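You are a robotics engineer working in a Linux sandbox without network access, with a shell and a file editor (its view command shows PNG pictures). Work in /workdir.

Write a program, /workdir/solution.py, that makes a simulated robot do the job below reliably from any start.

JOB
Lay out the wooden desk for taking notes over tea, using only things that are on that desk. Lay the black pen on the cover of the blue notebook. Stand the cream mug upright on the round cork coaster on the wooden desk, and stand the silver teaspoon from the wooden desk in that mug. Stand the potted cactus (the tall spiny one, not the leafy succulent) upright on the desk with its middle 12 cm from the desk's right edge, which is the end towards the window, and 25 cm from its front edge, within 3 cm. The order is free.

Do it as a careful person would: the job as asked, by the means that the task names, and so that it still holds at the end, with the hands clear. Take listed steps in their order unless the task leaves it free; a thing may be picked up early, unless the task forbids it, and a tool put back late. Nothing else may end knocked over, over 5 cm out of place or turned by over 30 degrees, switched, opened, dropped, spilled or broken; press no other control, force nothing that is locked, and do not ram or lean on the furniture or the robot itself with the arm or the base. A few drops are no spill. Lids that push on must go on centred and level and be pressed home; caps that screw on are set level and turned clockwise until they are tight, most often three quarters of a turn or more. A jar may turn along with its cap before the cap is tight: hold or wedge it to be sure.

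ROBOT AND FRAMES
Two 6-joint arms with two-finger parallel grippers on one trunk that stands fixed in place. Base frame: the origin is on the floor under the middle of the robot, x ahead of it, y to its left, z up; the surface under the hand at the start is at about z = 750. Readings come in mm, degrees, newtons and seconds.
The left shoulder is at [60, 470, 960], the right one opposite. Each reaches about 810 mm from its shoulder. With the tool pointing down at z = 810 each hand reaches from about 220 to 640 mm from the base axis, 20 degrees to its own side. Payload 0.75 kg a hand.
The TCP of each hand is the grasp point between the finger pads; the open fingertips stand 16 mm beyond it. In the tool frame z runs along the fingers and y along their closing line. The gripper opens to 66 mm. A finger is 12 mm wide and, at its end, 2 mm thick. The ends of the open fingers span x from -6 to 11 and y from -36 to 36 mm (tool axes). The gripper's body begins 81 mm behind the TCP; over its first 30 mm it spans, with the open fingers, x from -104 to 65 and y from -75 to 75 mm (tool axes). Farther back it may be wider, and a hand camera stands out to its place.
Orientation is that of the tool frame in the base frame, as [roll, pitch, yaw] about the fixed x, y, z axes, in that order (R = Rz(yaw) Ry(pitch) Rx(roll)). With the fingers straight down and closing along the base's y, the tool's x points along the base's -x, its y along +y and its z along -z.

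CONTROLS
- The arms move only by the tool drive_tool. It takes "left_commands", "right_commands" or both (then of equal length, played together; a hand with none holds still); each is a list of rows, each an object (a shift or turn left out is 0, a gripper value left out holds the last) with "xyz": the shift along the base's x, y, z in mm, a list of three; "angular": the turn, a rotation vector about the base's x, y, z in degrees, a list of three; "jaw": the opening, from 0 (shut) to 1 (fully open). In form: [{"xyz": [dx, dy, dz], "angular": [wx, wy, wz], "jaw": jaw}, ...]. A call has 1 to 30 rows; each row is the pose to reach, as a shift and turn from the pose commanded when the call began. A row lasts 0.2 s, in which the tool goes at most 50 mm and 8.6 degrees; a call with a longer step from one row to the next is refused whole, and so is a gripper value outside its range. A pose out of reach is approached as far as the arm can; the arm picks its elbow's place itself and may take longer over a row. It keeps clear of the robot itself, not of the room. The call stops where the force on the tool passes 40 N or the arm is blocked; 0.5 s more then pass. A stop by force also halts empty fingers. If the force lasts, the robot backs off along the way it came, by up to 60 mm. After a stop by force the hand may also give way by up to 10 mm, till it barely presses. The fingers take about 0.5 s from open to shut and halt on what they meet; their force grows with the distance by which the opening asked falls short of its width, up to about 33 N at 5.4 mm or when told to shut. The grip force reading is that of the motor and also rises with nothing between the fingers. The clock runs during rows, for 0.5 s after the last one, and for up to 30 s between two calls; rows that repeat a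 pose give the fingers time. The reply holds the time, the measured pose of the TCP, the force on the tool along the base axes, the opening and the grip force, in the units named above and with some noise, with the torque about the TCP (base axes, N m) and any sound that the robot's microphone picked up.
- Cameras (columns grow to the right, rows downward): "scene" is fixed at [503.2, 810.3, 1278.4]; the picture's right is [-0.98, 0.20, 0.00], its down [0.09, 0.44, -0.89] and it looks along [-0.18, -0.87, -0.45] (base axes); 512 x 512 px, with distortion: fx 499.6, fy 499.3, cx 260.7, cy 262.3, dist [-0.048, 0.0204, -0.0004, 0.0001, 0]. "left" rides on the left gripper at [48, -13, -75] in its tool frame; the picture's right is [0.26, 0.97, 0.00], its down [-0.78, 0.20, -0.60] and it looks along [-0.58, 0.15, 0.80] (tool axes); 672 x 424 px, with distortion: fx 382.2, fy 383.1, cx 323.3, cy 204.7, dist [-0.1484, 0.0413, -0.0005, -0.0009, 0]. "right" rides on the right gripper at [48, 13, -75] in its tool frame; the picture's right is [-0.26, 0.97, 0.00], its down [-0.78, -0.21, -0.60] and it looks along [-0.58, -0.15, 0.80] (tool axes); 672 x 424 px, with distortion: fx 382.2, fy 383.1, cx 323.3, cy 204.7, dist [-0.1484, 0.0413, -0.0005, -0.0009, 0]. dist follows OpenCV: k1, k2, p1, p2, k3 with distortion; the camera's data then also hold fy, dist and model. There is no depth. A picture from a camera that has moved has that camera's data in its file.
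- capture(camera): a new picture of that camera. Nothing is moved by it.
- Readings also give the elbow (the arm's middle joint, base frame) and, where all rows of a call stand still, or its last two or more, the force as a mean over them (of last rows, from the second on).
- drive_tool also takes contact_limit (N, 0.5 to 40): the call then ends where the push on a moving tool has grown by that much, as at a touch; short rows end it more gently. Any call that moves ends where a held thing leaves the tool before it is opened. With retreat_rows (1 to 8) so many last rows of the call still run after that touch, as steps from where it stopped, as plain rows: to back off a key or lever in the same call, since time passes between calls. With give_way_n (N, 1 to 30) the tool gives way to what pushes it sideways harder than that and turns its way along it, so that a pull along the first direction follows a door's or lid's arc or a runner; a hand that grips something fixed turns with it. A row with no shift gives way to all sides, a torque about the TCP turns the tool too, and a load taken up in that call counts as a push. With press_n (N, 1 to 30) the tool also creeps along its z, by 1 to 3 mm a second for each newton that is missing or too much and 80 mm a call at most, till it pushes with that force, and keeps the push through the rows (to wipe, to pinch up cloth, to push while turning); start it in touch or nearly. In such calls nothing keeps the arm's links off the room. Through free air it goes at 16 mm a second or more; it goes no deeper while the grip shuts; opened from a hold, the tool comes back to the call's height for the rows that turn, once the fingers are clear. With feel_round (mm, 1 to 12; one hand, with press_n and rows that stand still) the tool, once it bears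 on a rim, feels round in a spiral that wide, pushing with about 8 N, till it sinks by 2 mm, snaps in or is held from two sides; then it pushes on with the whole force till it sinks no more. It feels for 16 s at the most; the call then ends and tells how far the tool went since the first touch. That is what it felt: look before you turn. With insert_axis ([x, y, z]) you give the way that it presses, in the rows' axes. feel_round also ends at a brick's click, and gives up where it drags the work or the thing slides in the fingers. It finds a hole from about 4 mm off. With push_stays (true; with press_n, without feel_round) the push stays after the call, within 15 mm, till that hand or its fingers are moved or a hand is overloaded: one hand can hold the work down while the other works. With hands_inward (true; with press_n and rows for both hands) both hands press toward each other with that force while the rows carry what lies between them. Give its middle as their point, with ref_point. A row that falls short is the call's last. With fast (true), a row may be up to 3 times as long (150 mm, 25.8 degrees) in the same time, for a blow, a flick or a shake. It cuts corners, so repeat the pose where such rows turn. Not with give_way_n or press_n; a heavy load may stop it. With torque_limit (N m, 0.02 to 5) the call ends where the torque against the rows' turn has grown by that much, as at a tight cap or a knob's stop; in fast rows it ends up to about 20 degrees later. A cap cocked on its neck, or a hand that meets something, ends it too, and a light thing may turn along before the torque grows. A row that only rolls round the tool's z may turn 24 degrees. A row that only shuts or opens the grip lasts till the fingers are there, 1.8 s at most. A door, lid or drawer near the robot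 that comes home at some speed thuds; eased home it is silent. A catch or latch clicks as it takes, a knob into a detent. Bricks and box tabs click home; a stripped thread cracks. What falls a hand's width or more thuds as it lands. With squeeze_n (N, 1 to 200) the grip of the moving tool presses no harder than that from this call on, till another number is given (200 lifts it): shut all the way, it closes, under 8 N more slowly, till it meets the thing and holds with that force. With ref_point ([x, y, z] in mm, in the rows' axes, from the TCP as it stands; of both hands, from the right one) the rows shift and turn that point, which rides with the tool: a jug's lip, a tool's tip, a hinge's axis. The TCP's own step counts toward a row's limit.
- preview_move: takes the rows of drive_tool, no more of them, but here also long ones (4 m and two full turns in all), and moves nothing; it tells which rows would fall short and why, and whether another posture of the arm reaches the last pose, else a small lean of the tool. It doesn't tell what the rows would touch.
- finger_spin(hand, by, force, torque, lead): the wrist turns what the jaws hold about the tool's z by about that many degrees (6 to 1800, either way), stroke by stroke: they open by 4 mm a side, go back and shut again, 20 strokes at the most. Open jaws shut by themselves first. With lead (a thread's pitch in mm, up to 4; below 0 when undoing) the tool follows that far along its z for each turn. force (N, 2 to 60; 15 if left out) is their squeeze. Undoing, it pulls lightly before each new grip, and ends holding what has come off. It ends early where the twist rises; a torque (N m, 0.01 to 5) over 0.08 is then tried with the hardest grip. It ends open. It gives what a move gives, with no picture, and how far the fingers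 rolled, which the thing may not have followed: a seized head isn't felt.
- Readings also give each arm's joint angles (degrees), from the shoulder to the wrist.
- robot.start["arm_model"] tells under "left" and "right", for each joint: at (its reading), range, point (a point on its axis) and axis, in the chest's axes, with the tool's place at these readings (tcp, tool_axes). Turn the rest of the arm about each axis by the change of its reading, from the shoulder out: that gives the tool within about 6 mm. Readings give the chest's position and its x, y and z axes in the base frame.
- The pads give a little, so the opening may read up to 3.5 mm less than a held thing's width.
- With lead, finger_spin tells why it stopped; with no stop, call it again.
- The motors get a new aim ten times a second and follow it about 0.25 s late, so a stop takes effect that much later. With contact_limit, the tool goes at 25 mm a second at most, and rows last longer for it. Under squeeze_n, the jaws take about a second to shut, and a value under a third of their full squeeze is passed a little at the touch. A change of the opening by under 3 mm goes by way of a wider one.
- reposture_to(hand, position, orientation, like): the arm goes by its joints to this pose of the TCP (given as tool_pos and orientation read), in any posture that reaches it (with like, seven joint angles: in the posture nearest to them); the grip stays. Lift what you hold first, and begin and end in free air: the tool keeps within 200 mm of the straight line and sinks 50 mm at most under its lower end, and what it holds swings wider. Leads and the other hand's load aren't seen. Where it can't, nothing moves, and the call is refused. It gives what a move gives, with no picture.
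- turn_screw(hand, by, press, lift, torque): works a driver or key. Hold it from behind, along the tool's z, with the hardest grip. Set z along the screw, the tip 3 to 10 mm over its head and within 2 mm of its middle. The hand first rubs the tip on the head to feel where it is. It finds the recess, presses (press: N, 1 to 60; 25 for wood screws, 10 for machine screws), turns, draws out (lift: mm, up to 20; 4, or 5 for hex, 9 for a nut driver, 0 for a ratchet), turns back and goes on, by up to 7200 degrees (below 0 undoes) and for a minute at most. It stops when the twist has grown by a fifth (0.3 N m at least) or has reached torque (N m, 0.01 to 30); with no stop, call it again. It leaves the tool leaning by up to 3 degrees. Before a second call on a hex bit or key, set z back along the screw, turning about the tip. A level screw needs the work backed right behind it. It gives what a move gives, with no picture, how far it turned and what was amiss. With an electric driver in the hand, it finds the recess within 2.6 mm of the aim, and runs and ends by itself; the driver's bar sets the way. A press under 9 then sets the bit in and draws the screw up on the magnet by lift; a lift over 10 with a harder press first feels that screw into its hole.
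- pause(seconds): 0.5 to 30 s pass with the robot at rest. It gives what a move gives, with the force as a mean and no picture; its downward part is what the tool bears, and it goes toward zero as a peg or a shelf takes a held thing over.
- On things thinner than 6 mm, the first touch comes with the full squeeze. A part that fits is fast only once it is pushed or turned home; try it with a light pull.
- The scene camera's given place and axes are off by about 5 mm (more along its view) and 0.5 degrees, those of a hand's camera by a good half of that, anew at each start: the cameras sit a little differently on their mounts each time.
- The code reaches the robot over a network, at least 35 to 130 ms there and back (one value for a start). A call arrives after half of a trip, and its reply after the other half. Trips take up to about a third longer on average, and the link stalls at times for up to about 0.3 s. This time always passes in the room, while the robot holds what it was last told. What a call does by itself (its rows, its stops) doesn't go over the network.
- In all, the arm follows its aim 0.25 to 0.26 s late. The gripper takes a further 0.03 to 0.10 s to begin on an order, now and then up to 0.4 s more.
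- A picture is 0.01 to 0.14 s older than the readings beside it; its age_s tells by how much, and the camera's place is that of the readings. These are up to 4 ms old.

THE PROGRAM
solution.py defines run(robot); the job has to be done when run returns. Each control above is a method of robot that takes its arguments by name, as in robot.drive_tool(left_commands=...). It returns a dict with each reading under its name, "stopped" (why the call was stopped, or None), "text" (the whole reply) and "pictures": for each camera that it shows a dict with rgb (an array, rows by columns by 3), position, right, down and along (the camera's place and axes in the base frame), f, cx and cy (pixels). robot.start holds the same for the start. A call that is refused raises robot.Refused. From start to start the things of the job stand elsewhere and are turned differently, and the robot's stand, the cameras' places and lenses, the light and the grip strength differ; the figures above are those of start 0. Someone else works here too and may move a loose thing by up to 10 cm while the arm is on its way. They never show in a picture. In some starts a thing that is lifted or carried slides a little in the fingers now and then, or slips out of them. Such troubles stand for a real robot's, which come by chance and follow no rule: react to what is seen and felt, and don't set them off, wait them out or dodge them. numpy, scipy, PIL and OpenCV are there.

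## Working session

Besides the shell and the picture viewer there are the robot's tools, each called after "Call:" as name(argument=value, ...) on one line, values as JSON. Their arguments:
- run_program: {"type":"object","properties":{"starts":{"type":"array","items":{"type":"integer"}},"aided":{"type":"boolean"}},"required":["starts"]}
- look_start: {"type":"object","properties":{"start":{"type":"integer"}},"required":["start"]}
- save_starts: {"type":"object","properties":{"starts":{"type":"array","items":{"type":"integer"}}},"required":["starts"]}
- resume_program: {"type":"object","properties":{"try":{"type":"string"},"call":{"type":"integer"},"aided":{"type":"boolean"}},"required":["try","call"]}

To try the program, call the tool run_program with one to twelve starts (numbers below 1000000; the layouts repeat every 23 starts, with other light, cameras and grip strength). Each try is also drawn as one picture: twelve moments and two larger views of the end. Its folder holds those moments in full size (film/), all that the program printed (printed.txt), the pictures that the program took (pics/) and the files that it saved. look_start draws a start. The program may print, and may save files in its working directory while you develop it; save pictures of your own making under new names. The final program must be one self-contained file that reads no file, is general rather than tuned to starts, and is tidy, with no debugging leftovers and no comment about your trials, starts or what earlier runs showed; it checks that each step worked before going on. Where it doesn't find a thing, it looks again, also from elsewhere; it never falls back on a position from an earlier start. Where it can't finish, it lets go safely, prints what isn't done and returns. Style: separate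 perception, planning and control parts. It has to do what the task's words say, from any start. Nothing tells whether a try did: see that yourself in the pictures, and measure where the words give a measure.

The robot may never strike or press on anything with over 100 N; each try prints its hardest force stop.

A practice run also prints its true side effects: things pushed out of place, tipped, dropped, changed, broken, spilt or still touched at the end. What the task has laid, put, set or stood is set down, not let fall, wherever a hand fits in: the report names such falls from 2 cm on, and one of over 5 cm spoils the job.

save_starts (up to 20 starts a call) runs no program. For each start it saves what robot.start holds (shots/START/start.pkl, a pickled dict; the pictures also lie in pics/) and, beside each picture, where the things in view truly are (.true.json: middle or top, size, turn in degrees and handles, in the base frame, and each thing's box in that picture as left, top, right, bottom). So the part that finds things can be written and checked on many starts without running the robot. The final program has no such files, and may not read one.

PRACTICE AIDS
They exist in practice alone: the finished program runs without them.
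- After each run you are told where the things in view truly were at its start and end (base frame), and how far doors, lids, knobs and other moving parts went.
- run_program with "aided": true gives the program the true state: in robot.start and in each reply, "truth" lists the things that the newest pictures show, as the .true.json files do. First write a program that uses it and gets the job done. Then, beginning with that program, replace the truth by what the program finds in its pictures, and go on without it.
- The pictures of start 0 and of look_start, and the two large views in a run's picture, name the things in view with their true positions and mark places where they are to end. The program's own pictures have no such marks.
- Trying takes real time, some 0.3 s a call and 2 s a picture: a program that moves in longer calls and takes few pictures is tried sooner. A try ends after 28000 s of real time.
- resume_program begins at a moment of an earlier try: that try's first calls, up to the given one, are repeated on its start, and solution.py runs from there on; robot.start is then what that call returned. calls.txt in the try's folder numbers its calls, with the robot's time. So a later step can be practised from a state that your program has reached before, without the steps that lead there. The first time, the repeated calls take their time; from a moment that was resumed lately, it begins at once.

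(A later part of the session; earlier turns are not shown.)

```bash
cd /workdir && cat src/p5_plan.py
```

```text
# ======================================================================================================
# Planning: free space, ways through it, places to look from
# ======================================================================================================

ALOFT_Z = DESK_Z + 150
BODY_SPHERES = np.array([(x, y, -89, 15) for x in (-9, 9) for y in (-62, -31, 0, 31, 62)]
                        + [(50, y, -81, 16) for y in (-13, 13)] + [(-85, y, -118, 27) for y in (-8, 8)]
                        + [(-52, 0, -120, 20), (-16, 0, -118, 28), (0, 0, -145, 34), (0, 0, -175, 34), (0, 0, -200, 38)], float)
FINGER_SPHERES = 24


def other_hand(hand):
    return HANDS[1 - HANDS.index(hand)]


def hand_spheres(gap):
    """The fingers and then the rest of the hand as spheres (x, y, z, radius) in the tool frame."""
    z, edge, side = combinations((15, 5, -9, -27, -47, -67), (0, 1), (-1, 1))
    share = np.minimum((FINGERTIP - z) / 63, 1)
    radius = 1 + 13 * share
    x = np.where(edge, 8 + 7 * share, -1 - 12 * share)
    return np.vstack([np.stack([x, side * (gap / 2 + radius), z, radius], -1), BODY_SPHERES])


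def arm_spheres(model, joints, gap=FULL_GAP):
    """The hand and the forearm as spheres in the base frame, for an array of joint vectors."""
    elbow, wrist, tool = model.chain(joints)
    hand, shares = hand_spheres(gap), np.linspace(0.17, 1, 6)[:, None]
    centres = np.concatenate([transform(tool, hand[:, :3]), wrist[..., None, :] + shares * (elbow - wrist)[..., None, :]], -2)
    radii = np.broadcast_to(np.r_[hand[:, 3], [40] * len(shares)], centres.shape[:-1])
    return np.concatenate([centres, radii[..., None]], -1)


def body_points(name):
    """Points that fill a thing, in its own frame."""
    clouds = []
    for part in SHAPES[name]:
        low, high = part.points.min(0), part.points.max(0)
        if part.is_round:
            clouds += [ring(high[0], z, 12) for z in np.linspace(low[2], high[2], 3)]
        else:
            clouds.append(np.stack(combinations(*[np.linspace(a, b, int((b - a) / 25) + 2) for a, b in zip(low, high)]), -1))
    return np.vstack(clouds)


def slab_distance(sideways, upward):
    return np.hypot(np.maximum(sideways, 0), np.maximum(upward, 0)) + np.minimum(np.maximum(sideways, upward), 0)


def part_distance(points, pose, part):
    """Distance of points from the box or cylinder round a part."""
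    low, high = part.points.min(0), part.points.max(0)
    local = np.abs((points - pose[:3, 3]) @ pose[:3, :3] - (low + high) / 2)
    x, y, z = np.moveaxis(local - (high - low) / 2, -1, 0)
    return slab_distance(norm(local[..., :2]) - high[0] if part.is_round else slab_distance(x, y), z) - part.fringe


def workable(joints, margin=rad(4)):
    """Whether joint vectors keep off the joints' stops, the stretched elbow and the straight wrist."""
    low = np.maximum(JOINT_RANGE[0], rad([-120, -104, 27, -175, 11, -175]))
    with np.errstate(invalid="ignore"):
        return ((joints > low + margin) & (joints < JOINT_RANGE[1] - margin)).all(-1)


def travel(a, b):
    return norm((a - b) * [1.5, 1.5, 1.2, 0.8, 0.8, 0.5])


def joint_line(start, end):
    return np.linspace(start, end, int(np.abs(end - start).max() / rad(1.5)) + 2)


def pose_line(start, end):
    spin = turn_between(start, end)
    shares = np.linspace(0, 1, int(max(norm(end[:3, 3] - start[:3, 3]) / 6, norm(spin) / rad(2))) + 2)[:, None]
    return frame(Rotation.from_rotvec(shares * spin).as_matrix() @ start[:3, :3],
                 start[:3, 3] + shares * (end[:3, 3] - start[:3, 3]))


TRUNK = [Thing("trunk", np.eye(4), [block("grey", TRUNK_LOW, TRUNK_HIGH)])] + [
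    Thing("trunk", upright(*SHOULDER[hand][:2]), [lathe("grey", [(100, 83), (100, 105)]), lathe("grey", [(75, 83), (75, 290)])])
    for hand in HANDS]
TRUNK_GUARD = 9.0   # the robot itself keeps the hand, as its motors read it, this far from the trunk
Load = namedtuple("Load", "name pose")


class Space:
    """The room that one arm has: the desk, all that stands on it, the trunk and the other arm."""

    def __init__(self, hand, model, scene, others, load=None):
        self.hand, self.model, self.scene, self.others, self.load = hand, model, scene, others, load
        self.obstacles = TRUNK + scene.fixtures() + list(scene.things.values())
        if scene.monitor is None:
            self.obstacles.append(Thing("unseen", np.eye(4), [block("grey", (540, -900, 0), (1500, 900, 1300))]))

    def carrying(self, load):
        space = copy.copy(self)
        space.load = load
        return space

    def without(self, name):
        space = self.carrying(None)
        space.obstacles = [thing for thing in self.obstacles if thing.name != name]
        return space

    def supposing(self, thing):
        scene = copy.copy(self.scene)
        scene.things = {**scene.things, thing.name: thing}
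        return Space(self.hand, self.model, scene, self.others)

    def _distances(self, points):
        """For each piece of the surroundings, its name and the distance of the points from it."""
        yield "desk", points[..., 2] - DESK_Z
        if self.scene.clutter is not None:
            cells = np.clip(DESK_GRID.cell(points), 0, np.array(DESK_GRID.shape) - 1).astype(int)
            yield "clutter", slab_distance(self.scene.clutter[cells[..., 0], cells[..., 1]], points[..., 2] - DESK_Z - 48)
        for thing in self.obstacles:
            for index, part in enumerate(thing.parts):
                yield (thing.name, index), part_distance(points, thing.pose, part)

    def room_round(self, points, ignore=()):
        """Least distance of each cloud of points from what is on and round the desk."""
        return np.min([free.min(-1) for name, free in self._distances(points) if name != "desk" and name[0] not in ignore], 0)

    @staticmethod
    def _sphere_distance(points, spheres):
        squares = np.sum(points ** 2, -1)[..., None] + np.sum(spheres[:, :3] ** 2, -1) - 2 * points @ spheres[:, :3].T
        return np.min(np.sqrt(np.maximum(squares, 0)) - spheres[:, 3], -1)

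    def clearance(self, joints, gap=FULL_GAP, touch=(), load=None):
        """Least free distance round the arm and its load; the fingers and the load may meet what is named in touch."""
        load, good = load or self.load, workable(joints, rad(1))
        joints, borne = np.where(good[..., None], joints, 0), ()
        spheres, as_read = arm_spheres(self.model, joints, gap), arm_spheres(NOMINAL_ARM[self.hand], joints, gap)[..., :3]
        points, radii = spheres[..., :3], spheres[..., 3]
        body = slice(FINGER_SPHERES, radii.shape[-1])
        least = np.minimum(np.min(self._sphere_distance(points[..., ::2, :], self.others) - radii[..., ::2], -1) - 35,
                           np.min(part_distance(as_read, TRUNK[0].pose, TRUNK[0].parts[0]) - radii - TRUNK_GUARD, -1))
        if load:
            borne = ("mug", "spoon") if load.name == "mug" and self.scene.spoon_stands() else (load.name,)
            carried = transform(self.model.pose(joints) @ load.pose, body_points(load.name))
            points, radii = np.concatenate([points, carried], -2), np.concatenate([radii, 0 * carried[..., 0]], -1)
        for name, distance in self._distances(points):
            if name[0] not in borne:
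                free = distance - radii
                least = np.minimum(least, np.min(free[..., body] if name in touch or name[0] in touch else free, -1))
        return np.where(good, least, -np.inf)

    def straight(self, start, pose):
        """Joint path on which the tool goes straight to a pose, or None."""
        return self.through(pose_line(self.model.pose(start), pose))

    def through(self, poses):
        path = self.model.solve(poses)
        return path if workable(path, rad(-2)).all() and np.abs(np.diff(path, axis=0)).max() < rad(14) else None

    def is_free(self, path, gap, margin=18.0):
        """Whether a path keeps the margin, or as much of it as its tight ends allow."""
        if path is None:
            return False
        free = self.clearance(path, gap)
        gone = np.r_[0, np.cumsum(norm(np.diff(self.model.pose(path)[:, :3, 3], axis=0)))]
        needed = np.minimum(free[0] + 0.12 * gone, free[-1] + 0.12 * (gone[-1] - gone)) - 4
        return bool(np.all(free >= np.minimum(needed, margin)))

    def _lowest(self, joints, gap):
        spheres = arm_spheres(self.model, joints, gap)
        lowest = np.min(spheres[..., 2] - spheres[..., 3], -1)
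        if self.load:
            carried = transform(self.model.pose(joints) @ self.load.pose, body_points(self.load.name))
            lowest = np.minimum(lowest, carried[..., 2].min(-1))
        return lowest

    def climb(self, joints, gap, height=ALOFT_Z):
        """Joint path that takes the hand above a height without turning it, or None."""
        rise, pose = height - self._lowest(joints, gap), self.model.pose(joints)
        if rise < 5:
            return joints[None]
        inward = unit((SHOULDER[self.hand] - pose[:3, 3]) * [1, 1, 0])
        for aside in [np.zeros(3), 30 * inward, 70 * inward, *ring(50, 0, 8)]:
            path = self.straight(joints, shifted(pose, rise * UP + aside))
            if self.is_free(path, gap, 10):
                return path
        return None

    def route(self, start, end, gap=FULL_GAP, height=ALOFT_Z):
        """Joint path that climbs to a height, crosses and comes down again, or None."""
        up, down = self.climb(start, gap, height), self.climb(end, gap, height)
        up, down = start[None] if up is None else up, end[None] if down is None else down
        a, b, random = up[-1], down[-1], np.random.default_rng(0)
        tucks = [rad([0, -t, t * bend, 0, 0, 0]) for t in (0, 6, 14, 25, 40) for bend in (0, 0.8)]
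        detours = [(tuck, tuck) for tuck in tucks[1:]] + list(rad(random.normal([0, -15, 5, 0, 0, 0], 20, (60, 2, 6))))
        for first, second in detours:
            stops = [a, 0.75 * a + 0.25 * b + first, 0.25 * a + 0.75 * b + second, b]
            path = np.vstack([joint_line(p, q) for p, q in zip(stops, stops[1:])])
            lowest = self._lowest(path, gap)
            if lowest.min() > min(height, lowest[0], lowest[-1]) - 12 and self.is_free(path, gap, 25):
                return np.vstack([up, path, down[::-1]])
        return None

    def level_route(self, start, end, gap):
        """Joint path on which the tool only turns about the vertical, as low as is safe, or None."""
        first, last = self.model.pose(start), self.model.pose(end)
        yaw = yaw_of(last @ inverse(first))
        inward = unit((SHOULDER[self.hand] - (first[:3, 3] + last[:3, 3]) / 2) * [1, 1, 0])
        shares = np.linspace(0, 1, 70)
        bulge = np.minimum(np.minimum(shares, 1 - shares) * 4, 1)[:, None]
        for rise, aside, spin in itertools.product((0, 40, 85, 125), (0, 60, -60, 130, -130), (yaw, yaw - 2 * np.pi * np.sign(yaw))):
            for turning in (shares, ramp(shares, 0.4, 1), ramp(shares, 0, 0.6)):
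                places = first[:3, 3] + shares[:, None] * (last - first)[:3, 3] + rise * UP + bulge * aside * inward
                across = frame(turn(2, spin * turning) @ first[:3, :3], places)
                path = self.through(np.vstack([pose_line(first, across[0]), across, pose_line(across[-1], last)]))
                if self.is_free(path, gap, 14):
                    return path
        return None

    def viewpoints(self, sample, mount, points, near, distance, elevation, seen_from=(), ignore=(), blockers=None,
                   height=ALOFT_Z):
        """Postures from which the hand's camera shows the points, best first; sample is any view of that camera."""
        random, count, middle = np.random.default_rng(1), 9000, points.mean(0)
        axes = tool_axes(random.uniform(-np.pi, np.pi, count), rad(55) * random.random(count), random.uniform(-np.pi, np.pi, count))
        aims = unit(np.c_[random.uniform(-0.1, 0.1, count), random.uniform(-0.28, 0.12, count), np.ones(count)])
        rays = np.einsum("nij,nj->ni", axes @ mount[:3, :3], aims)
        ranges = distance * random.uniform(0.85, 1.9, count)
        cameras = frame(axes @ mount[:3, :3], middle - rays * ranges[:, None])
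        joints = self.model.solve(cameras @ inverse(mount))
        cost = 2 * ranges / distance + 0.7 * travel(joints, near) + (np.arcsin(-rays[:, 2]) - elevation) ** 2 * 6
        for eye in seen_from:
            cost += 4 * ramp(rays @ unit(middle - eye), 0.75, 1)
        pick = np.flatnonzero(workable(joints, rad(8)))
        pick = pick[self._lowest(joints[pick], FULL_GAP) > height - 5]
        pick = pick[np.argsort(cost[pick])[:900]]
        pick = np.concatenate([some[self.clearance(joints[some]) > 25] for some in np.array_split(pick, 12)])
        if not len(pick):
            return joints[pick]
        shown = sample.sample(sample.clear, sample.project(transform(sample.pose @ inverse(cameras[pick]), points))) > 250
        lines = points[:, None] + (cameras[pick, None, None, :3, 3] - points[:, None]) * np.linspace(0.04, 0.9, 20)[:, None]
        for name, free in self._distances(lines):
            if name not in ("desk", "clutter") and name[0] not in ignore:
                shown &= free.min(-1) > 2
        for line, flags in zip(np.moveaxis(lines, 1, 0), shown.T):
            flags &= self._sphere_distance(line, self.others if blockers is None else blockers).min(-1) > 8
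        order = np.argsort(cost[pick] - 8 * shown.mean(1))
        return joints[pick[order[shown.mean(1)[order] > 0.25]]]


# ======================================================================================================
# Planning: grasps and places
# ======================================================================================================

Options = namedtuple("Options", "poses costs")
Handling = namedtuple("Handling", "open_gap held_gap release_gap back_off lift press touch")
HANDLING = {
    "pen": Handling(28, 10, 24, 65, 30, 2.0, ("desk", "clutter", "pen")),
    "spoon": Handling(24, 6, 20, 65, 30, 2.5, ("desk", "clutter", "spoon")),
    "mug": Handling(30, 8, 26, 65, 25, 0.0, ("desk", "clutter", ("mug", 0))),
    "cactus": Handling(FULL_GAP, 58, FULL_GAP, 65, 25, 0.0, ("desk", "clutter", ("cactus", 0))),
}
Pick = namedtuple("Pick", "hand grasp hover lifts put cost")
Put = namedtuple("Put", "goal release above away cost")
AWKWARD = 5.5


def flat_grasps(thing):
    """Tool poses that pinch a pen or a spoon's handle with the fingertips down on what it lies on."""
    is_spoon = thing.name == "spoon"
    along, tilt, lean, roll = combinations((-52, -44, -36, -28, -14, 0, 14) if is_spoon else (-30, -15, 0, 15, 30),
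                                           rad(np.arange(-40, 41, 10)), rad([-24, -12, 0, 12, 24]), (0, np.pi))
    axes = turn(0, lean) @ tool_axes(0.0, tilt, roll)
    tips = transform(frame(axes), [(-2.1, 0, FINGERTIP), (8.9, 0, FINGERTIP)])
    lowest = tips[np.arange(len(tips)), tips[..., 2].argmin(1)]
    pinch = np.c_[(lowest + tips.mean(1))[:, :2] / 2, lowest[:, 2]]
    origins = np.c_[along, 4 * np.tan(lean), 5 * np.abs(np.sin(lean))] - pinch
    if is_spoon:
        costs = np.abs(along + 40) / 30 + np.abs(tilt - rad(25)) * 1.5 + np.abs(lean) * 10
    else:
        costs = np.abs(along) / 30 + np.abs(tilt) * 2 + np.abs(lean) * 5
    return Options(thing.pose @ frame(axes, origins), costs)


def mug_grasps(mug):
    """Tool poses that pinch the mug's wall from above, leaning along the wall."""
    around, tilt, roll = combinations(rad(np.arange(45, 316, 15)), rad(np.arange(-50, 51, 10)), (0, np.pi))
    axes = tool_axes(np.pi / 2, tilt, roll)
    on_rim = np.c_[np.full(len(tilt), MUG_RADIUS - 3), -7 * np.sin(tilt), np.full(len(tilt), MUG_HEIGHT)]
    poses = frame(turn(2, around)) @ frame(axes, on_rim) @ frame(origin=(-2.5, 0, 16))
    return Options(mug.pose @ poses, tilt ** 2 * 3 + 0.3 * np.abs(np.sin(around)))


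def pot_grasps(cactus):
    """Tool poses that take the cactus by its pot, well under the rim, with the fingers closing level."""
    heading, tilt, roll, z = combinations(rad(np.arange(0, 360, 10)), rad(np.arange(20, 66, 7.5)), (0, np.pi), (33, 40, 47))
    poses = cactus.pose @ frame(tool_axes(heading, tilt, roll), z[:, None] * UP) @ frame(origin=(-3, 0, 2))
    level = np.abs(poses[:, 2, 1]) < 0.1
    return Options(poses[level], ((tilt - rad(50)) ** 2 * 4 + (z - 33) / 12)[level])


GRASPS = {"pen": flat_grasps, "spoon": flat_grasps, "mug": mug_grasps, "cactus": pot_grasps}
TARGET = {"pen": "notebook", "mug": "coaster", "spoon": "mug", "cactus": None}
CACTUS_FROM_FRONT, CACTUS_FROM_RIGHT = 250.0, 120.0


def final_places(name, scene):
    """The poses in which a thing may be let go to do its part of the job."""
    target, yaws = scene.things.get(TARGET[name]), rad(np.arange(0, 360, 15))
    if name == "pen":
        x, y, yaw = combinations((-30, 0, 30), (0,), yaws)
        overhang = np.abs(x) + 71 * np.abs(np.cos(yaw))
        keep = overhang < 64
        return Options((target.pose @ upright(x, y, yaw, NOTEBOOK_HEIGHT))[keep], (overhang / 60)[keep] ** 2)
    if name == "mug":
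        return Options(upright(*target.place[:2], yaws, DESK_Z + COASTER_HEIGHT), np.zeros(len(yaws)))
    if name == "spoon":
        heading, lean = combinations(yaws, rad([8, 14, 20]))
        return Options(spoon_poses_in(target, heading, lean, 42 * np.tan(lean), MUG_FLOOR + 2), np.abs(lean - rad(18)) * 3)
    x, y, yaw = combinations((-12, 0, 12), (-12, 0, 12), yaws)
    goal = scene.desk.point(CACTUS_FROM_FRONT, CACTUS_FROM_RIGHT)
    return Options(upright(goal[0] + x, goal[1] + y, yaw), np.hypot(x, y) / 3)


def leaning_too(places):
    """The places, and at a cost the same with a lean from which a thing rights itself."""
    leans = frame(Rotation.from_rotvec(ring(rad(6), 0, 6)).as_matrix(), 3 * UP)
    return Options(np.concatenate([places.poses, *(places.poses @ leans[:, None])]),
                   np.concatenate([places.costs, np.tile(places.costs + 2, len(leans))]))


def is_done(name, scene):
    """Whether a thing is, as far as is known, where the job wants it."""
    thing, target = scene.things.get(name), scene.things.get(TARGET[name])
    if thing is None or TARGET[name] and target is None:
        return False
    if name == "pen":
        ends = transform(inverse(target.pose) @ thing.pose, [(-66, 0, 0), (66, 0, 0)])
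        return bool((np.abs(ends[:, :2]) < (77, 105)).all())
    if name == "spoon":
        return scene.spoon_stands() and norm((thing.place - target.place)[:2]) < MUG_RADIUS
    goal = target.place if target else scene.desk.point(CACTUS_FROM_FRONT, CACTUS_FROM_RIGHT)
    return thing.is_upright and norm((thing.place - goal)[:2]) < (11 if target else 20)


def tightness(clearance):
    """Cost of passing this close to something."""
    return np.where(clearance < 3, np.inf, 3 * (1 - np.clip(clearance, 0, 25) / 25) ** 2)


def strain(joints):
    """Cost of postures near the ends of the arm's range."""
    cost = 1.5 * ramp(joints[..., 2], rad(65), rad(30)) + ramp(joints[..., 4], rad(35), rad(14))
    return np.where(workable(joints), np.nan_to_num(cost), np.inf)


def backed_off(poses, distance):
    return poses @ frame(origin=(0, 0, -distance))


def plan_puts(space, name, holds, starts, base_costs, places):
    """Ways to set a thing down, best first, as (index of the hold, Put); holds are its poses in the tool frame."""
    handling, model = HANDLING[name], space.model
    release = places.poses @ inverse(holds)[:, None]
    joints = model.solve(release)
    costs = base_costs[:, None] + places.costs + strain(joints) + 0.5 * np.nan_to_num(travel(joints, starts[:, None]))
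    order = np.argsort(costs, axis=None)[:min(np.isfinite(costs).sum(), 2400)]
    into_mug = places.poses[0, 2, 0] < -0.5
    touch = ("desk", ("mug", 0) if into_mug else TARGET[name] if places.poses[0, 2, 3] > DESK_Z + 1 else None)
    for first in range(0, len(order), 400):
        i, j = np.unravel_index(order[first:first + 400], costs.shape)
        poses, load = release[i, j], Load(name, holds[i])
        if into_mug:
            tips = transform(places.poses[j], [SPOON_TIP])[:, 0]
            above = shifted(poses, space.scene.things["mug"].place + (MUG_HEIGHT + 18) * UP - tips)
            away = shifted(backed_off(poses, 35), 25 * UP)
        else:
            above, away = shifted(poses, handling.lift * UP), backed_off(poses, handling.back_off)
        free = [space.clearance(joints[i, j], handling.release_gap, touch, load),
                space.clearance(model.solve(above), handling.held_gap, touch, load),
                space.without(name).clearance(model.solve(away), FULL_GAP)]
        if into_mug:
            free.append(space.without(name).clearance(joints[i, j], handling.release_gap) + 6)
        total = costs[i, j] + tightness(np.min(free, 0)) + strain(model.solve(above)) + 0.5 * strain(model.solve(away))
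        for k in np.argsort(total)[:np.isfinite(total).sum()]:
            yield i[k], Put(places.poses[j[k]], poses[k], above[k], away[k], total[k])


def carry_path(space, start, put):
    """Joint path that takes the load to the pose above its place, or None."""
    gap, end = HANDLING[space.load.name].held_gap, space.model.solve(put.above)
    if space.straight(end, put.release) is None:
        return None
    stays_level = (put.above @ inverse(space.model.pose(start)))[2, 2] > 0.9
    path = space.level_route(start, end, gap) if stays_level or space.load.name not in THIN else None
    if path is None and (space.load.name in THIN or not stays_level):
        path = space.route(start, end, gap, DESK_Z + 40)
    return path


def lift_shifts(space, name):
    """The shifts by which a thing is raised, and on the way drawn out from under what overhangs it."""
    points, lift = transform(space.scene.things[name].pose, body_points(name)), HANDLING[name].lift * UP
    asides = np.vstack([np.zeros(3)] + [ring(radius, 0, 16) for radius in (15, 30, 50)])
    room = space.room_round(points + (asides + lift)[:, None], (name, "notebook", "coaster", *THIN))
    aside = asides[np.argmax(np.minimum(room, 14) - 0.1 * norm(asides))]
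    return [10 * UP, aside + 8 * UP, aside + lift] if aside.any() else [12 * UP, lift]


def plan_pick(space, name, places, near):
    """The best grasp of a thing by one arm from which it can be brought to one of the places, or None."""
    thing, handling, model = space.scene.things[name], HANDLING[name], space.model
    (grasps, costs), lifts = GRASPS[name](thing), lift_shifts(space, name)
    stages = [grasps, backed_off(grasps, handling.back_off / 2), backed_off(grasps, handling.back_off), shifted(grasps, lifts[-1])]
    stages = model.solve(np.array(stages))
    costs = costs + strain(stages).max(0)
    for tried in space.scene.tried_grasps:
        costs += 0.7 * ramp(norm((grasps - tried)[:, :3, 3]) + LEVER * norm(turn_between(tried, grasps)), 30, 0)
    grasps, (at, halfway, hover, lifted), costs = grasps[costs < np.inf], stages[:, costs < np.inf], costs[costs < np.inf]
    if not len(costs):
        return None
    holds = inverse(grasps) @ thing.pose
    touch = handling.touch + (("notebook", "coaster") if thing.place[2] > DESK_Z + 1 else ())
    free = [space.clearance(at, handling.open_gap, touch), space.clearance(halfway, handling.open_gap, touch),
            space.clearance(hover), space.clearance(lifted, handling.held_gap, touch, Load(name, holds))]
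    costs = costs + tightness(np.min(free, 0)) + 0.4 * travel(hover, near)
    failures = np.zeros(len(costs))
    for i, put in plan_puts(space, name, holds, lifted, costs, places):
        if failures[i] >= 3:
            continue
        if space.straight(hover[i], grasps[i]) is not None:
            if carry_path(space.carrying(Load(name, holds[i])), lifted[i], put) is not None:
                return Pick(space.hand, grasps[i], hover[i], lifts, put, put.cost)
        failures[i] += 1
        if failures.sum() > 24:
            break
    return None


def best_pick(spaces, name, places, postures):
    """The best pick by any of the arms, which stand at these postures; or None."""
    picks = [plan_pick(space, name, places, postures[space.hand]) for space in spaces]
    return min(filter(None, picks), key=lambda pick: pick.cost, default=None)


def free_places(space, name, near):
    """Poses on bare desk round a place, at which a thing may be put down for the time being."""
    x, y, yaw = combinations(np.arange(-200, 201, 50), np.arange(-250, 251, 50), rad(np.arange(0, 360, 45)))
    poses = upright(near[0] + x, near[1] + y, yaw)
    points = transform(poses, body_points(name))
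    room = space.room_round(points, (name,))
    keep = (room > 20) & space.scene.desk.holds(points, 40).all(-1)
    return Options(poses[keep], (np.hypot(x, y) / 120 + 2 * ramp(room, 70, 20))[keep])


def halfway_places(spaces, name, places, postures):
    """Free places from which a thing is easier to bring to its final place than from where it is."""
    scene = spaces[0].scene
    poses, costs = free_places(spaces[0], name, scene.things[name].place)
    nearest = np.argsort(costs + np.random.default_rng(0).uniform(0, 1.2, len(costs)))[:36]
    onward = np.full(len(poses), np.inf)
    for index in nearest:
        pick = best_pick([space.supposing(Thing(name, poses[index])) for space in spaces], name, places, postures)
        onward[index] = pick.cost if pick else np.inf
    keep = onward < min(onward.min() + 1.5, AWKWARD)
    return Options(poses[keep], onward[keep] - onward.min()) if keep.any() else None
```

```bash
cd /workdir && cat src/p6_control.py src/p7_look.py
```

```text
# ======================================================================================================
# Control
# ======================================================================================================

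class Trouble(Exception):
    """A step did not work out."""


class ForceStop(Trouble):
    """The robot ended a move because of its force reading."""


class Arms:
    """Drives the soft joints along joint paths, leading each joint by the lag that it has shown in that direction."""

    START_LAG = rad([0, 0.9, 0.3, 0, 0, 0])
    USUAL_LAG = rad([[-0.2, -0.4, -0.15, -0.3, -0.1, -0.3], [0.2, 0.45, 0.6, 0.3, 0.35, 0.3]])
    SAG = rad([[0, 0.5, 0, 0, 0, 0], [0, 1.3, 0, 0, 0, 0]])
    LEEWAY = rad([0.4, 0.9, 0.9, 0.8, 0.9, 0.8])

    def __init__(self, robot, loads):
        self.robot, self.reply, self.loads = robot, robot.start, loads
        self.commanded = {hand: self.joints(hand) - self.START_LAG for hand in HANDS}
        self.extra_lag = {hand: np.zeros((2, 6)) for hand in HANDS}

    def joints(self, hand):
        return read_joints(self.reply, hand)

    def gap(self, hand):
        return self.reply[hand + "_finger_gap"]

    def _lags(self, hand, joints):
        """How far the joints stay from their aims at a posture, when they run up and when they run down."""
        burden = 0.45 if self.loads[hand] and self.loads[hand].name not in THIN else 0.0
        outreach = np.sin(joints[1] + UPPER_ARM_BEND) + np.sin(joints[1] + joints[2])
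        return self.USUAL_LAG + self.SAG * (outreach + burden) + self.extra_lag[hand]

    def _resting_aim(self, hand):
        return self.joints(hand) - self._lags(hand, self.joints(hand)).mean(0)

    def _fell_short(self, hand, row):
        """Whether the last reply says that the pose of a row was out of a hand's reach."""
        remark = re.search(hand + r" hand out of reach[^:]*: row ([\d, ]+)", self.reply["text"])
        return bool(remark) and str(row) in re.findall(r"\d+", remark[1])

    def _drive(self, commands, gap=None):
        """Sends joint commands as rows, one for each; raises Trouble where the robot stops short."""
        count = max(len(joints) for joints in commands.values())
        jaw = {} if gap is None else {"jaw": gap / FULL_GAP}
        for first in range(0, count, 30):
            indices = np.arange(first, min(first + 30, count))
            batch, rows = {hand: joints.take(indices, 0, mode="clip") for hand, joints in commands.items()}, {}
            for hand, joints in batch.items():
                start, poses = NOMINAL_ARM[hand].pose(self.commanded[hand]), NOMINAL_ARM[hand].pose(joints)
                rows[hand + "_commands"] = [{"xyz": (pose - start)[:3, 3].tolist(),
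                                             "angular": np.degrees(turn_between(start, pose)).tolist(), **jaw} for pose in poses]
            try:
                self.reply = self.robot.drive_tool(**rows)
            except self.robot.Refused as refusal:
                raise Trouble(f"a move was refused: {refusal}") from refusal
            stop = self.reply["stopped"]
            for hand, joints in batch.items():
                self.commanded[hand] = self._resting_aim(hand) if stop or self._fell_short(hand, len(joints)) else joints[-1]
            if stop:
                raise (ForceStop if "force" in stop else Trouble)(stop.split(";")[0])

    def _commands(self, hand, path, speed):
        """Joint commands, one a row, that take the arm along a path, and the way each joint runs at its end."""
        now = self.joints(hand)
        path = np.vstack([now, path])
        poses = NOMINAL_ARM[hand].pose(path)
        steps = np.max([norm(np.diff(poses[:, :3, 3], axis=0)) / (0.2 * speed), norm(turn_between(poses[:-1], poses[1:])) / rad(7),
                        np.abs(np.diff(path, axis=0)).max(1) / rad(4 + 5 * ramp(path[1:, 2], rad(45), rad(75)))], 0)
        clock = np.r_[0, np.cumsum(steps + 1e-9)]
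        paces = np.ones(int(np.ceil(clock[-1])) + 1)
        paces[[0, -1]] = 0.5
        stops = np.stack([np.interp(np.cumsum(paces) / paces.sum() * clock[-1], clock, joint) for joint in path.T], -1)
        commands, turning_point, running = [self.commanded[hand]], now, np.zeros(6)
        for stop in stops:
            moved = np.abs(stop - turning_point) > rad([0.06, 0.06, 0.08, 0.25, 0.2, 0.4])
            running = np.where(moved, np.sign(stop - turning_point), running)
            turning_point = np.where(moved, stop, turning_point)
            command = np.where(running == 0, commands[0], stop - np.where(running > 0, *self._lags(hand, stop)))
            before, after = NOMINAL_ARM[hand].pose(np.array([commands[-1], command]))
            pieces = int(max(norm((after - before)[:3, 3]) / 47, norm(turn_between(before, after)) / rad(8.2))) + 1
            commands.extend(np.linspace(commands[-1], command, pieces + 1)[1:])
        return np.array(commands[1:] + commands[-1:]), running

    def _learn(self, hand, running):
        """Takes note of the lags after a free move; what goes beyond their leeway is put down to the aim itself."""
        joints, ways = self.joints(hand), [running > 0, running < 0]
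        surprise = np.where(ways, joints - self.commanded[hand] - self._lags(hand, joints), 0)
        self.extra_lag[hand] = np.clip(self.extra_lag[hand] + surprise, -self.LEEWAY, self.LEEWAY)
        self.commanded[hand] = np.select(ways, joints - self._lags(hand, joints), self.commanded[hand])

    def follow(self, paths, speed=200.0, gap=None, may_touch=False, resumptions=3):
        """Moves one arm or both along joint paths.

        The friction of a nearly straight arm can read as force enough to stop it in free air; it then goes on slowly.
        """
        plans = {hand: self._commands(hand, path, speed) for hand, path in paths.items()}
        try:
            self._drive({hand: commands for hand, (commands, _) in plans.items()}, gap)
        except ForceStop:
            note("FORCE STOP", [np.degrees(self.joints(hand)[2]).round() for hand in paths])
            if not resumptions or min(self.joints(hand)[2] for hand in paths) > rad(68):
                raise
            rest = {hand: path[np.argmin(travel(path, self.joints(hand))):] for hand, path in paths.items()}
            return self.follow(rest, min(speed, 60), gap, may_touch, 0 if may_touch else resumptions - 1)
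        for hand, (_, running) in plans.items():
            note("  moved", hand, "miss", (NOMINAL_ARM[hand].pose(self.joints(hand)) - NOMINAL_ARM[hand].pose(paths[hand][-1]))[:3, 3], "run", running.astype(int), "lag", np.degrees(self.joints(hand) - self.commanded[hand]), "F", self.reply[hand + "_force"], "REACH" * ("out of reach" in self.reply["text"]))
            if not may_touch:
                self._learn(hand, running)

    def set_gap(self, hand, gap, rows=3):
        """Moves the fingers; a stop by force halts them and eases the arm, so they then get a second go."""
        try:
            self._drive({hand: np.tile(self.commanded[hand], (rows, 1))}, gap)
        except ForceStop:
            self._drive({hand: np.tile(self.commanded[hand], (rows, 1))}, gap)

    def relax(self, hand):
        """Aims the joints at where they are, so that the arm neither presses nor creeps."""
        with contextlib.suppress(ForceStop):
            self._drive({hand: np.linspace(self.commanded[hand], self._resting_aim(hand), 3)[1:]})


REST = ((330, -440, 1080), (20, 0, 0))


def posture(hand, station):
    """Joint vector for a station that is given for the right hand as place and (heading, tilt, roll) in degrees."""
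    mirror = 1 if hand == "right" else -1
    place, angles = np.multiply(station[0], (1, mirror, 1)), rad(station[1]) * (mirror, 1, mirror)
    return NOMINAL_ARM[hand].solve(frame(tool_axes(*angles), place))


class Rig:
    """The calibrated arms in the room, with what they hold."""

    def __init__(self, robot, calibration, scene):
        self.loads = dict.fromkeys(HANDS)
        self.arms, self.calibration, self.scene = Arms(robot, self.loads), calibration, scene

    def tool(self, hand):
        return self.calibration.arm(hand).pose(self.arms.joints(hand))

    def spheres(self, hand, joints=None):
        joints = self.arms.joints(hand) if joints is None else joints
        return arm_spheres(self.calibration.arm(hand), joints, self.arms.gap(hand))

    def space(self, hand, other_joints=None):
        others = self.spheres(other_hand(hand), other_joints)
        return Space(hand, self.calibration.arm(hand), self.scene, others, self.loads[hand])

    def held(self, hand):
        """The thing in a hand, where the hand has taken it."""
        load = self.loads[hand]
        return Thing(load.name, self.tool(hand) @ load.pose)

    def grips(self, hand):
        """Whether the fingers stand as far apart as their load should hold them."""
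        expected = HANDLING[self.loads[hand].name].held_gap
        return max(expected - 20, 0.6) < self.arms.gap(hand) < expected + 7

    def go(self, hand, joints):
        """Takes a hand to a posture by a free way; tells whether there was one."""
        path = self.space(hand).route(self.arms.joints(hand), joints, self.arms.gap(hand))
        if path is not None:
            self.arms.follow({hand: path})
        return path is not None

    def rest(self, hand):
        return travel(self.arms.joints(hand), posture(hand, REST)) < 0.15 or self.go(hand, posture(hand, REST))

    def slide(self, hand, pose, speed=60.0, gap=None, may_touch=False):
        """Moves the tool straight to a pose, and tells by how much it misses it."""
        path = self.space(hand).straight(self.arms.joints(hand), pose)
        if path is None:
            raise Trouble("the arm cannot go straight on")
        self.arms.follow({hand: path}, speed, gap, may_touch)
        return (self.tool(hand) - pose)[:3, 3]

    def settle(self, hand, pose, tolerance=1.2):
        """Corrects the tool's place in free air till the readings show it at a pose."""
        for _ in range(4):
            if norm((self.tool(hand) - pose)[:3, 3]) < tolerance:
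                return
            self.slide(hand, pose)


# ======================================================================================================
# The job: looking
# ======================================================================================================

SURVEY = [((420, -430, 1020), (20, 15, -130)), ((350, -440, 1140), (85, -25, -20)), ((400, -320, 1100), (-5, 10, -100)),
          ((360, -300, 1040), (20, 20, 0)), ((420, -150, 1100), (35, 15, 100)), ((280, -190, 1110), (-10, -30, 0)),
          ((310, -160, 1070), (0, -10, -30))]


def key_points(thing):
    """A few points that a picture of the thing should show."""
    points = transform(thing.pose, body_points(thing.name))
    chosen = [points[np.argmax(norm(points - points.mean(0)))]]
    while len(chosen) < 9:
        chosen.append(points[np.argmax(norm(points[:, None] - np.array(chosen)).min(1))])
    return np.array(chosen)


class Lookout:
    """Takes the cameras to where they are needed, and keeps the scene up to date from their pictures."""

    def __init__(self, robot, rig):
        self.robot, self.rig, self.scene, self.calibration = robot, rig, rig.scene, rig.calibration
        self.casts = {}
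        self.samples = {hand: self.view_of(hand, robot.start["pictures"][hand], alone=True) for hand in HANDS}

    def view_of(self, camera, picture, alone=False):
        """A calibrated view with the robot's own parts masked."""
        view = View(camera, picture)
        if camera in HANDS:
            view.joints = read_joints(self.rig.arms.reply, camera, view.stated @ inverse(self.calibration.stated_mount[camera]))
        view.pose = self.calibration.camera_pose(view)
        for hand in HANDS:
            if hand == camera:
                tool = view.pose @ inverse(self.calibration.mount(hand))
                for side in (-1, 1):
                    view.hide(transform(tool, finger_corners(self.rig.arms.gap(hand), side)), 8 if self.calibration.views else 18)
            elif not alone:
                view.hide_spheres(self.rig.spheres(hand))
        return view

    def photograph(self, camera):
        return self.view_of(camera, self.robot.capture(camera=camera)["pictures"][camera])

    def glance(self, hand, calibrate=True):
        """A sight from where a hand stands."""
        for holder in filter(self.rig.loads.get, HANDS):
            self.scene.put(self.rig.held(holder))
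        view = self.photograph(hand)
        if calibrate:
            self.calibration.extend(view, list(self.scene.things.values()))
        return Sight(view, self.casts[hand])

    def look(self, hands, points, distance, elevation, earlier=(), near=None, calibrate=True, **wishes):
        """A sight of some points, from a new side, by the first free hand that can show them; else None."""
        for hand in itertools.filterfalse(self.rig.loads.get, hands):
            postures = self.rig.space(hand).viewpoints(
                self.samples[hand], self.calibration.mount(hand), points, self.rig.arms.joints(hand) if near is None else near,
                distance, rad(elevation), [sight.view.eye for sight in earlier], **wishes)
            if any(self.rig.go(hand, joints) for joints in postures[:6]):
                return self.glance(hand, calibrate)
        note("no viewpoint", hands, points.mean(0))
        return None

    def nearest_hands(self, place):
        return sorted(HANDS, key=lambda hand: norm(self.rig.tool(hand)[:3, 3] - place) + norm(SHOULDER[hand] - place))

    def survey(self):
        """Looks over the desk from high up, calibrates, and finds the desk and all that is on it."""
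        scene, arms = self.scene, self.rig.arms
        views = [self.view_of(hand, self.robot.start["pictures"][hand]) for hand in HANDS]
        for station in SURVEY:
            arms.follow({hand: joint_line(arms.joints(hand), posture(hand, station)) for hand in HANDS})
            views += [self.photograph(camera) for camera in HANDS + ("scene",) * (station == SURVEY[1])]
        arms.follow({hand: joint_line(arms.joints(hand), posture(hand, REST)) for hand in HANDS})
        self.calibration.learn(views)
        wood = desk_surface(self.calibration.grains)[0]
        if len(wood) < 20000:
            raise Trouble("the wooden desk was not found")
        self.casts = {hand: colour_cast([view for view in views if view.camera == hand], wood[::50]) for hand in HANDS}
        sights = [Sight(view, self.casts[view.camera]) for view in views if view.camera in HANDS]
        scene.desk = find_desk(self.calibration.grains, sights)
        self.find_monitor(sights + [Sight(view) for view in views if view.camera == "scene"])
        scene.take_stock(sights)
        self.calibration.polish(list(scene.things.values()))
        for name in list(scene.things):
            scene.relocate(name, sights, 20)
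        scene.map_clutter(sights)
        self.find_edges(sights)

    def find_monitor(self, sights):
        """Looks toward the back of the desk with each hand in turn, till the views agree well on the monitor."""
        back, extra = transform(self.scene.desk.pose, [(560, y, z) for y in (180, 320, 460) for z in (140, 260)]), []
        for _ in range(3):
            for hand in HANDS:
                extra += filter(None, [self.look([hand], back, 380, 22, extra, calibrate=False, ignore=("unseen",),
                                                 height=DESK_Z + 220)])
                self.rig.rest(hand)
            monitor = find_monitor(sights + extra, self.scene.desk)
            if monitor.support > 0.5:
                break
        if monitor.support > 0.25:
            self.scene.monitor = monitor

    def find_edges(self, sights):
        """Measures the desk's edges, with low looks under the trunk where that hides one."""
        scene, extra = self.scene, []
        scene.desk = find_desk(self.calibration.grains, sights)
        while not all(scene.desk.edges_seen) and len(extra) < 4:
            across, along = combinations((-80, -50, -20), (20, 90, 160))
            local = (along + 150, across) if scene.desk.edges_seen[0] else (across, along)
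            sight = self.look(("right", "left"), transform(scene.desk.pose, np.c_[local[0], local[1], 0 * along]), 300, 15,
                              extra, height=DESK_Z + 30)
            if sight is None:
                return
            extra.append(sight)
            scene.desk = find_desk(self.calibration.grains, sights + extra)

    def locate(self, name, hands=None, near=None):
        """Looks at a thing from close by, then from elsewhere, then all over the desk; tells whether it was found."""
        scene, sights = self.scene, []
        for distance in (230, 330, 420) if name in scene.things else ():
            thing = scene.things[name]
            sight = self.look(hands or self.nearest_hands(thing.place), key_points(thing), distance,
                              50 if name in ("mug", "cactus") else 62, sights, near, ignore=(name, "notebook", "coaster"))
            if sight:
                sights.append(sight)
                if scene.relocate(name, sights):
                    self.check_bystanders(sights, name)
                    return True
        return self.search(name, sights)

    def search(self, name, sights):
        """Forgets where a thing was, and sweeps the desk for it."""
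        self.scene.things.pop(name, None)
        for u, v in ((150, 150), (420, 150), (150, 450), (400, 400), (200, 680), (580, 100)):
            points = self.scene.desk.point(u, v) + ring(110, 0, 8)
            hands = sorted(HANDS, key=lambda hand: norm(SHOULDER[hand] - points.mean(0)))
            self.rig.rest(hands[1])
            sights += filter(None, [self.look(hands, points, 380, 65, calibrate=False, ignore=tuple(SHAPES))])
        self.scene.take_stock(sights)
        return name in self.scene.things

    def check_bystanders(self, sights, *but):
        """Follows up things that the pictures show to have been moved; tells whether there were any."""
        held = [load.name for load in self.rig.loads.values() if load]
        gone = self.scene.gone_from_place([name for name in self.scene.things if name not in held + list(but)], sights)
        return any([self.scene.relocate(name, sights) for name in gone])

    def check_hold(self, hand, sights):
        """Takes note of how a thing now hangs in a hand; tells whether the pictures show it."""
        name, tool = self.rig.loads[hand].name, self.rig.tool(hand)
        self.scene.put(self.rig.held(hand))
        found = self.scene.find_held(name, tool, sights)
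        self.rig.loads[hand] = Load(name, inverse(tool) @ self.scene.things[name].pose)
        return found

    def watch(self, hand, target):
        """Looks, also with the free hand, at a load and at the target under it; tells whether the target was found."""
        names = [name for name in (self.rig.loads[hand].name, target) if name]
        sights = [self.glance(hand)]
        points = np.vstack([key_points(self.scene.things[name]) for name in names])
        for distance in (270, 340, 420):
            sights += filter(None, [self.look([other_hand(hand)], points, distance, 38, sights, ignore=names, height=DESK_Z + 110)])
            self.check_hold(hand, sights)
            if target is None or self.scene.relocate(target, sights):
                self.check_bystanders(sights[1:], target)
                return True
        return False
```

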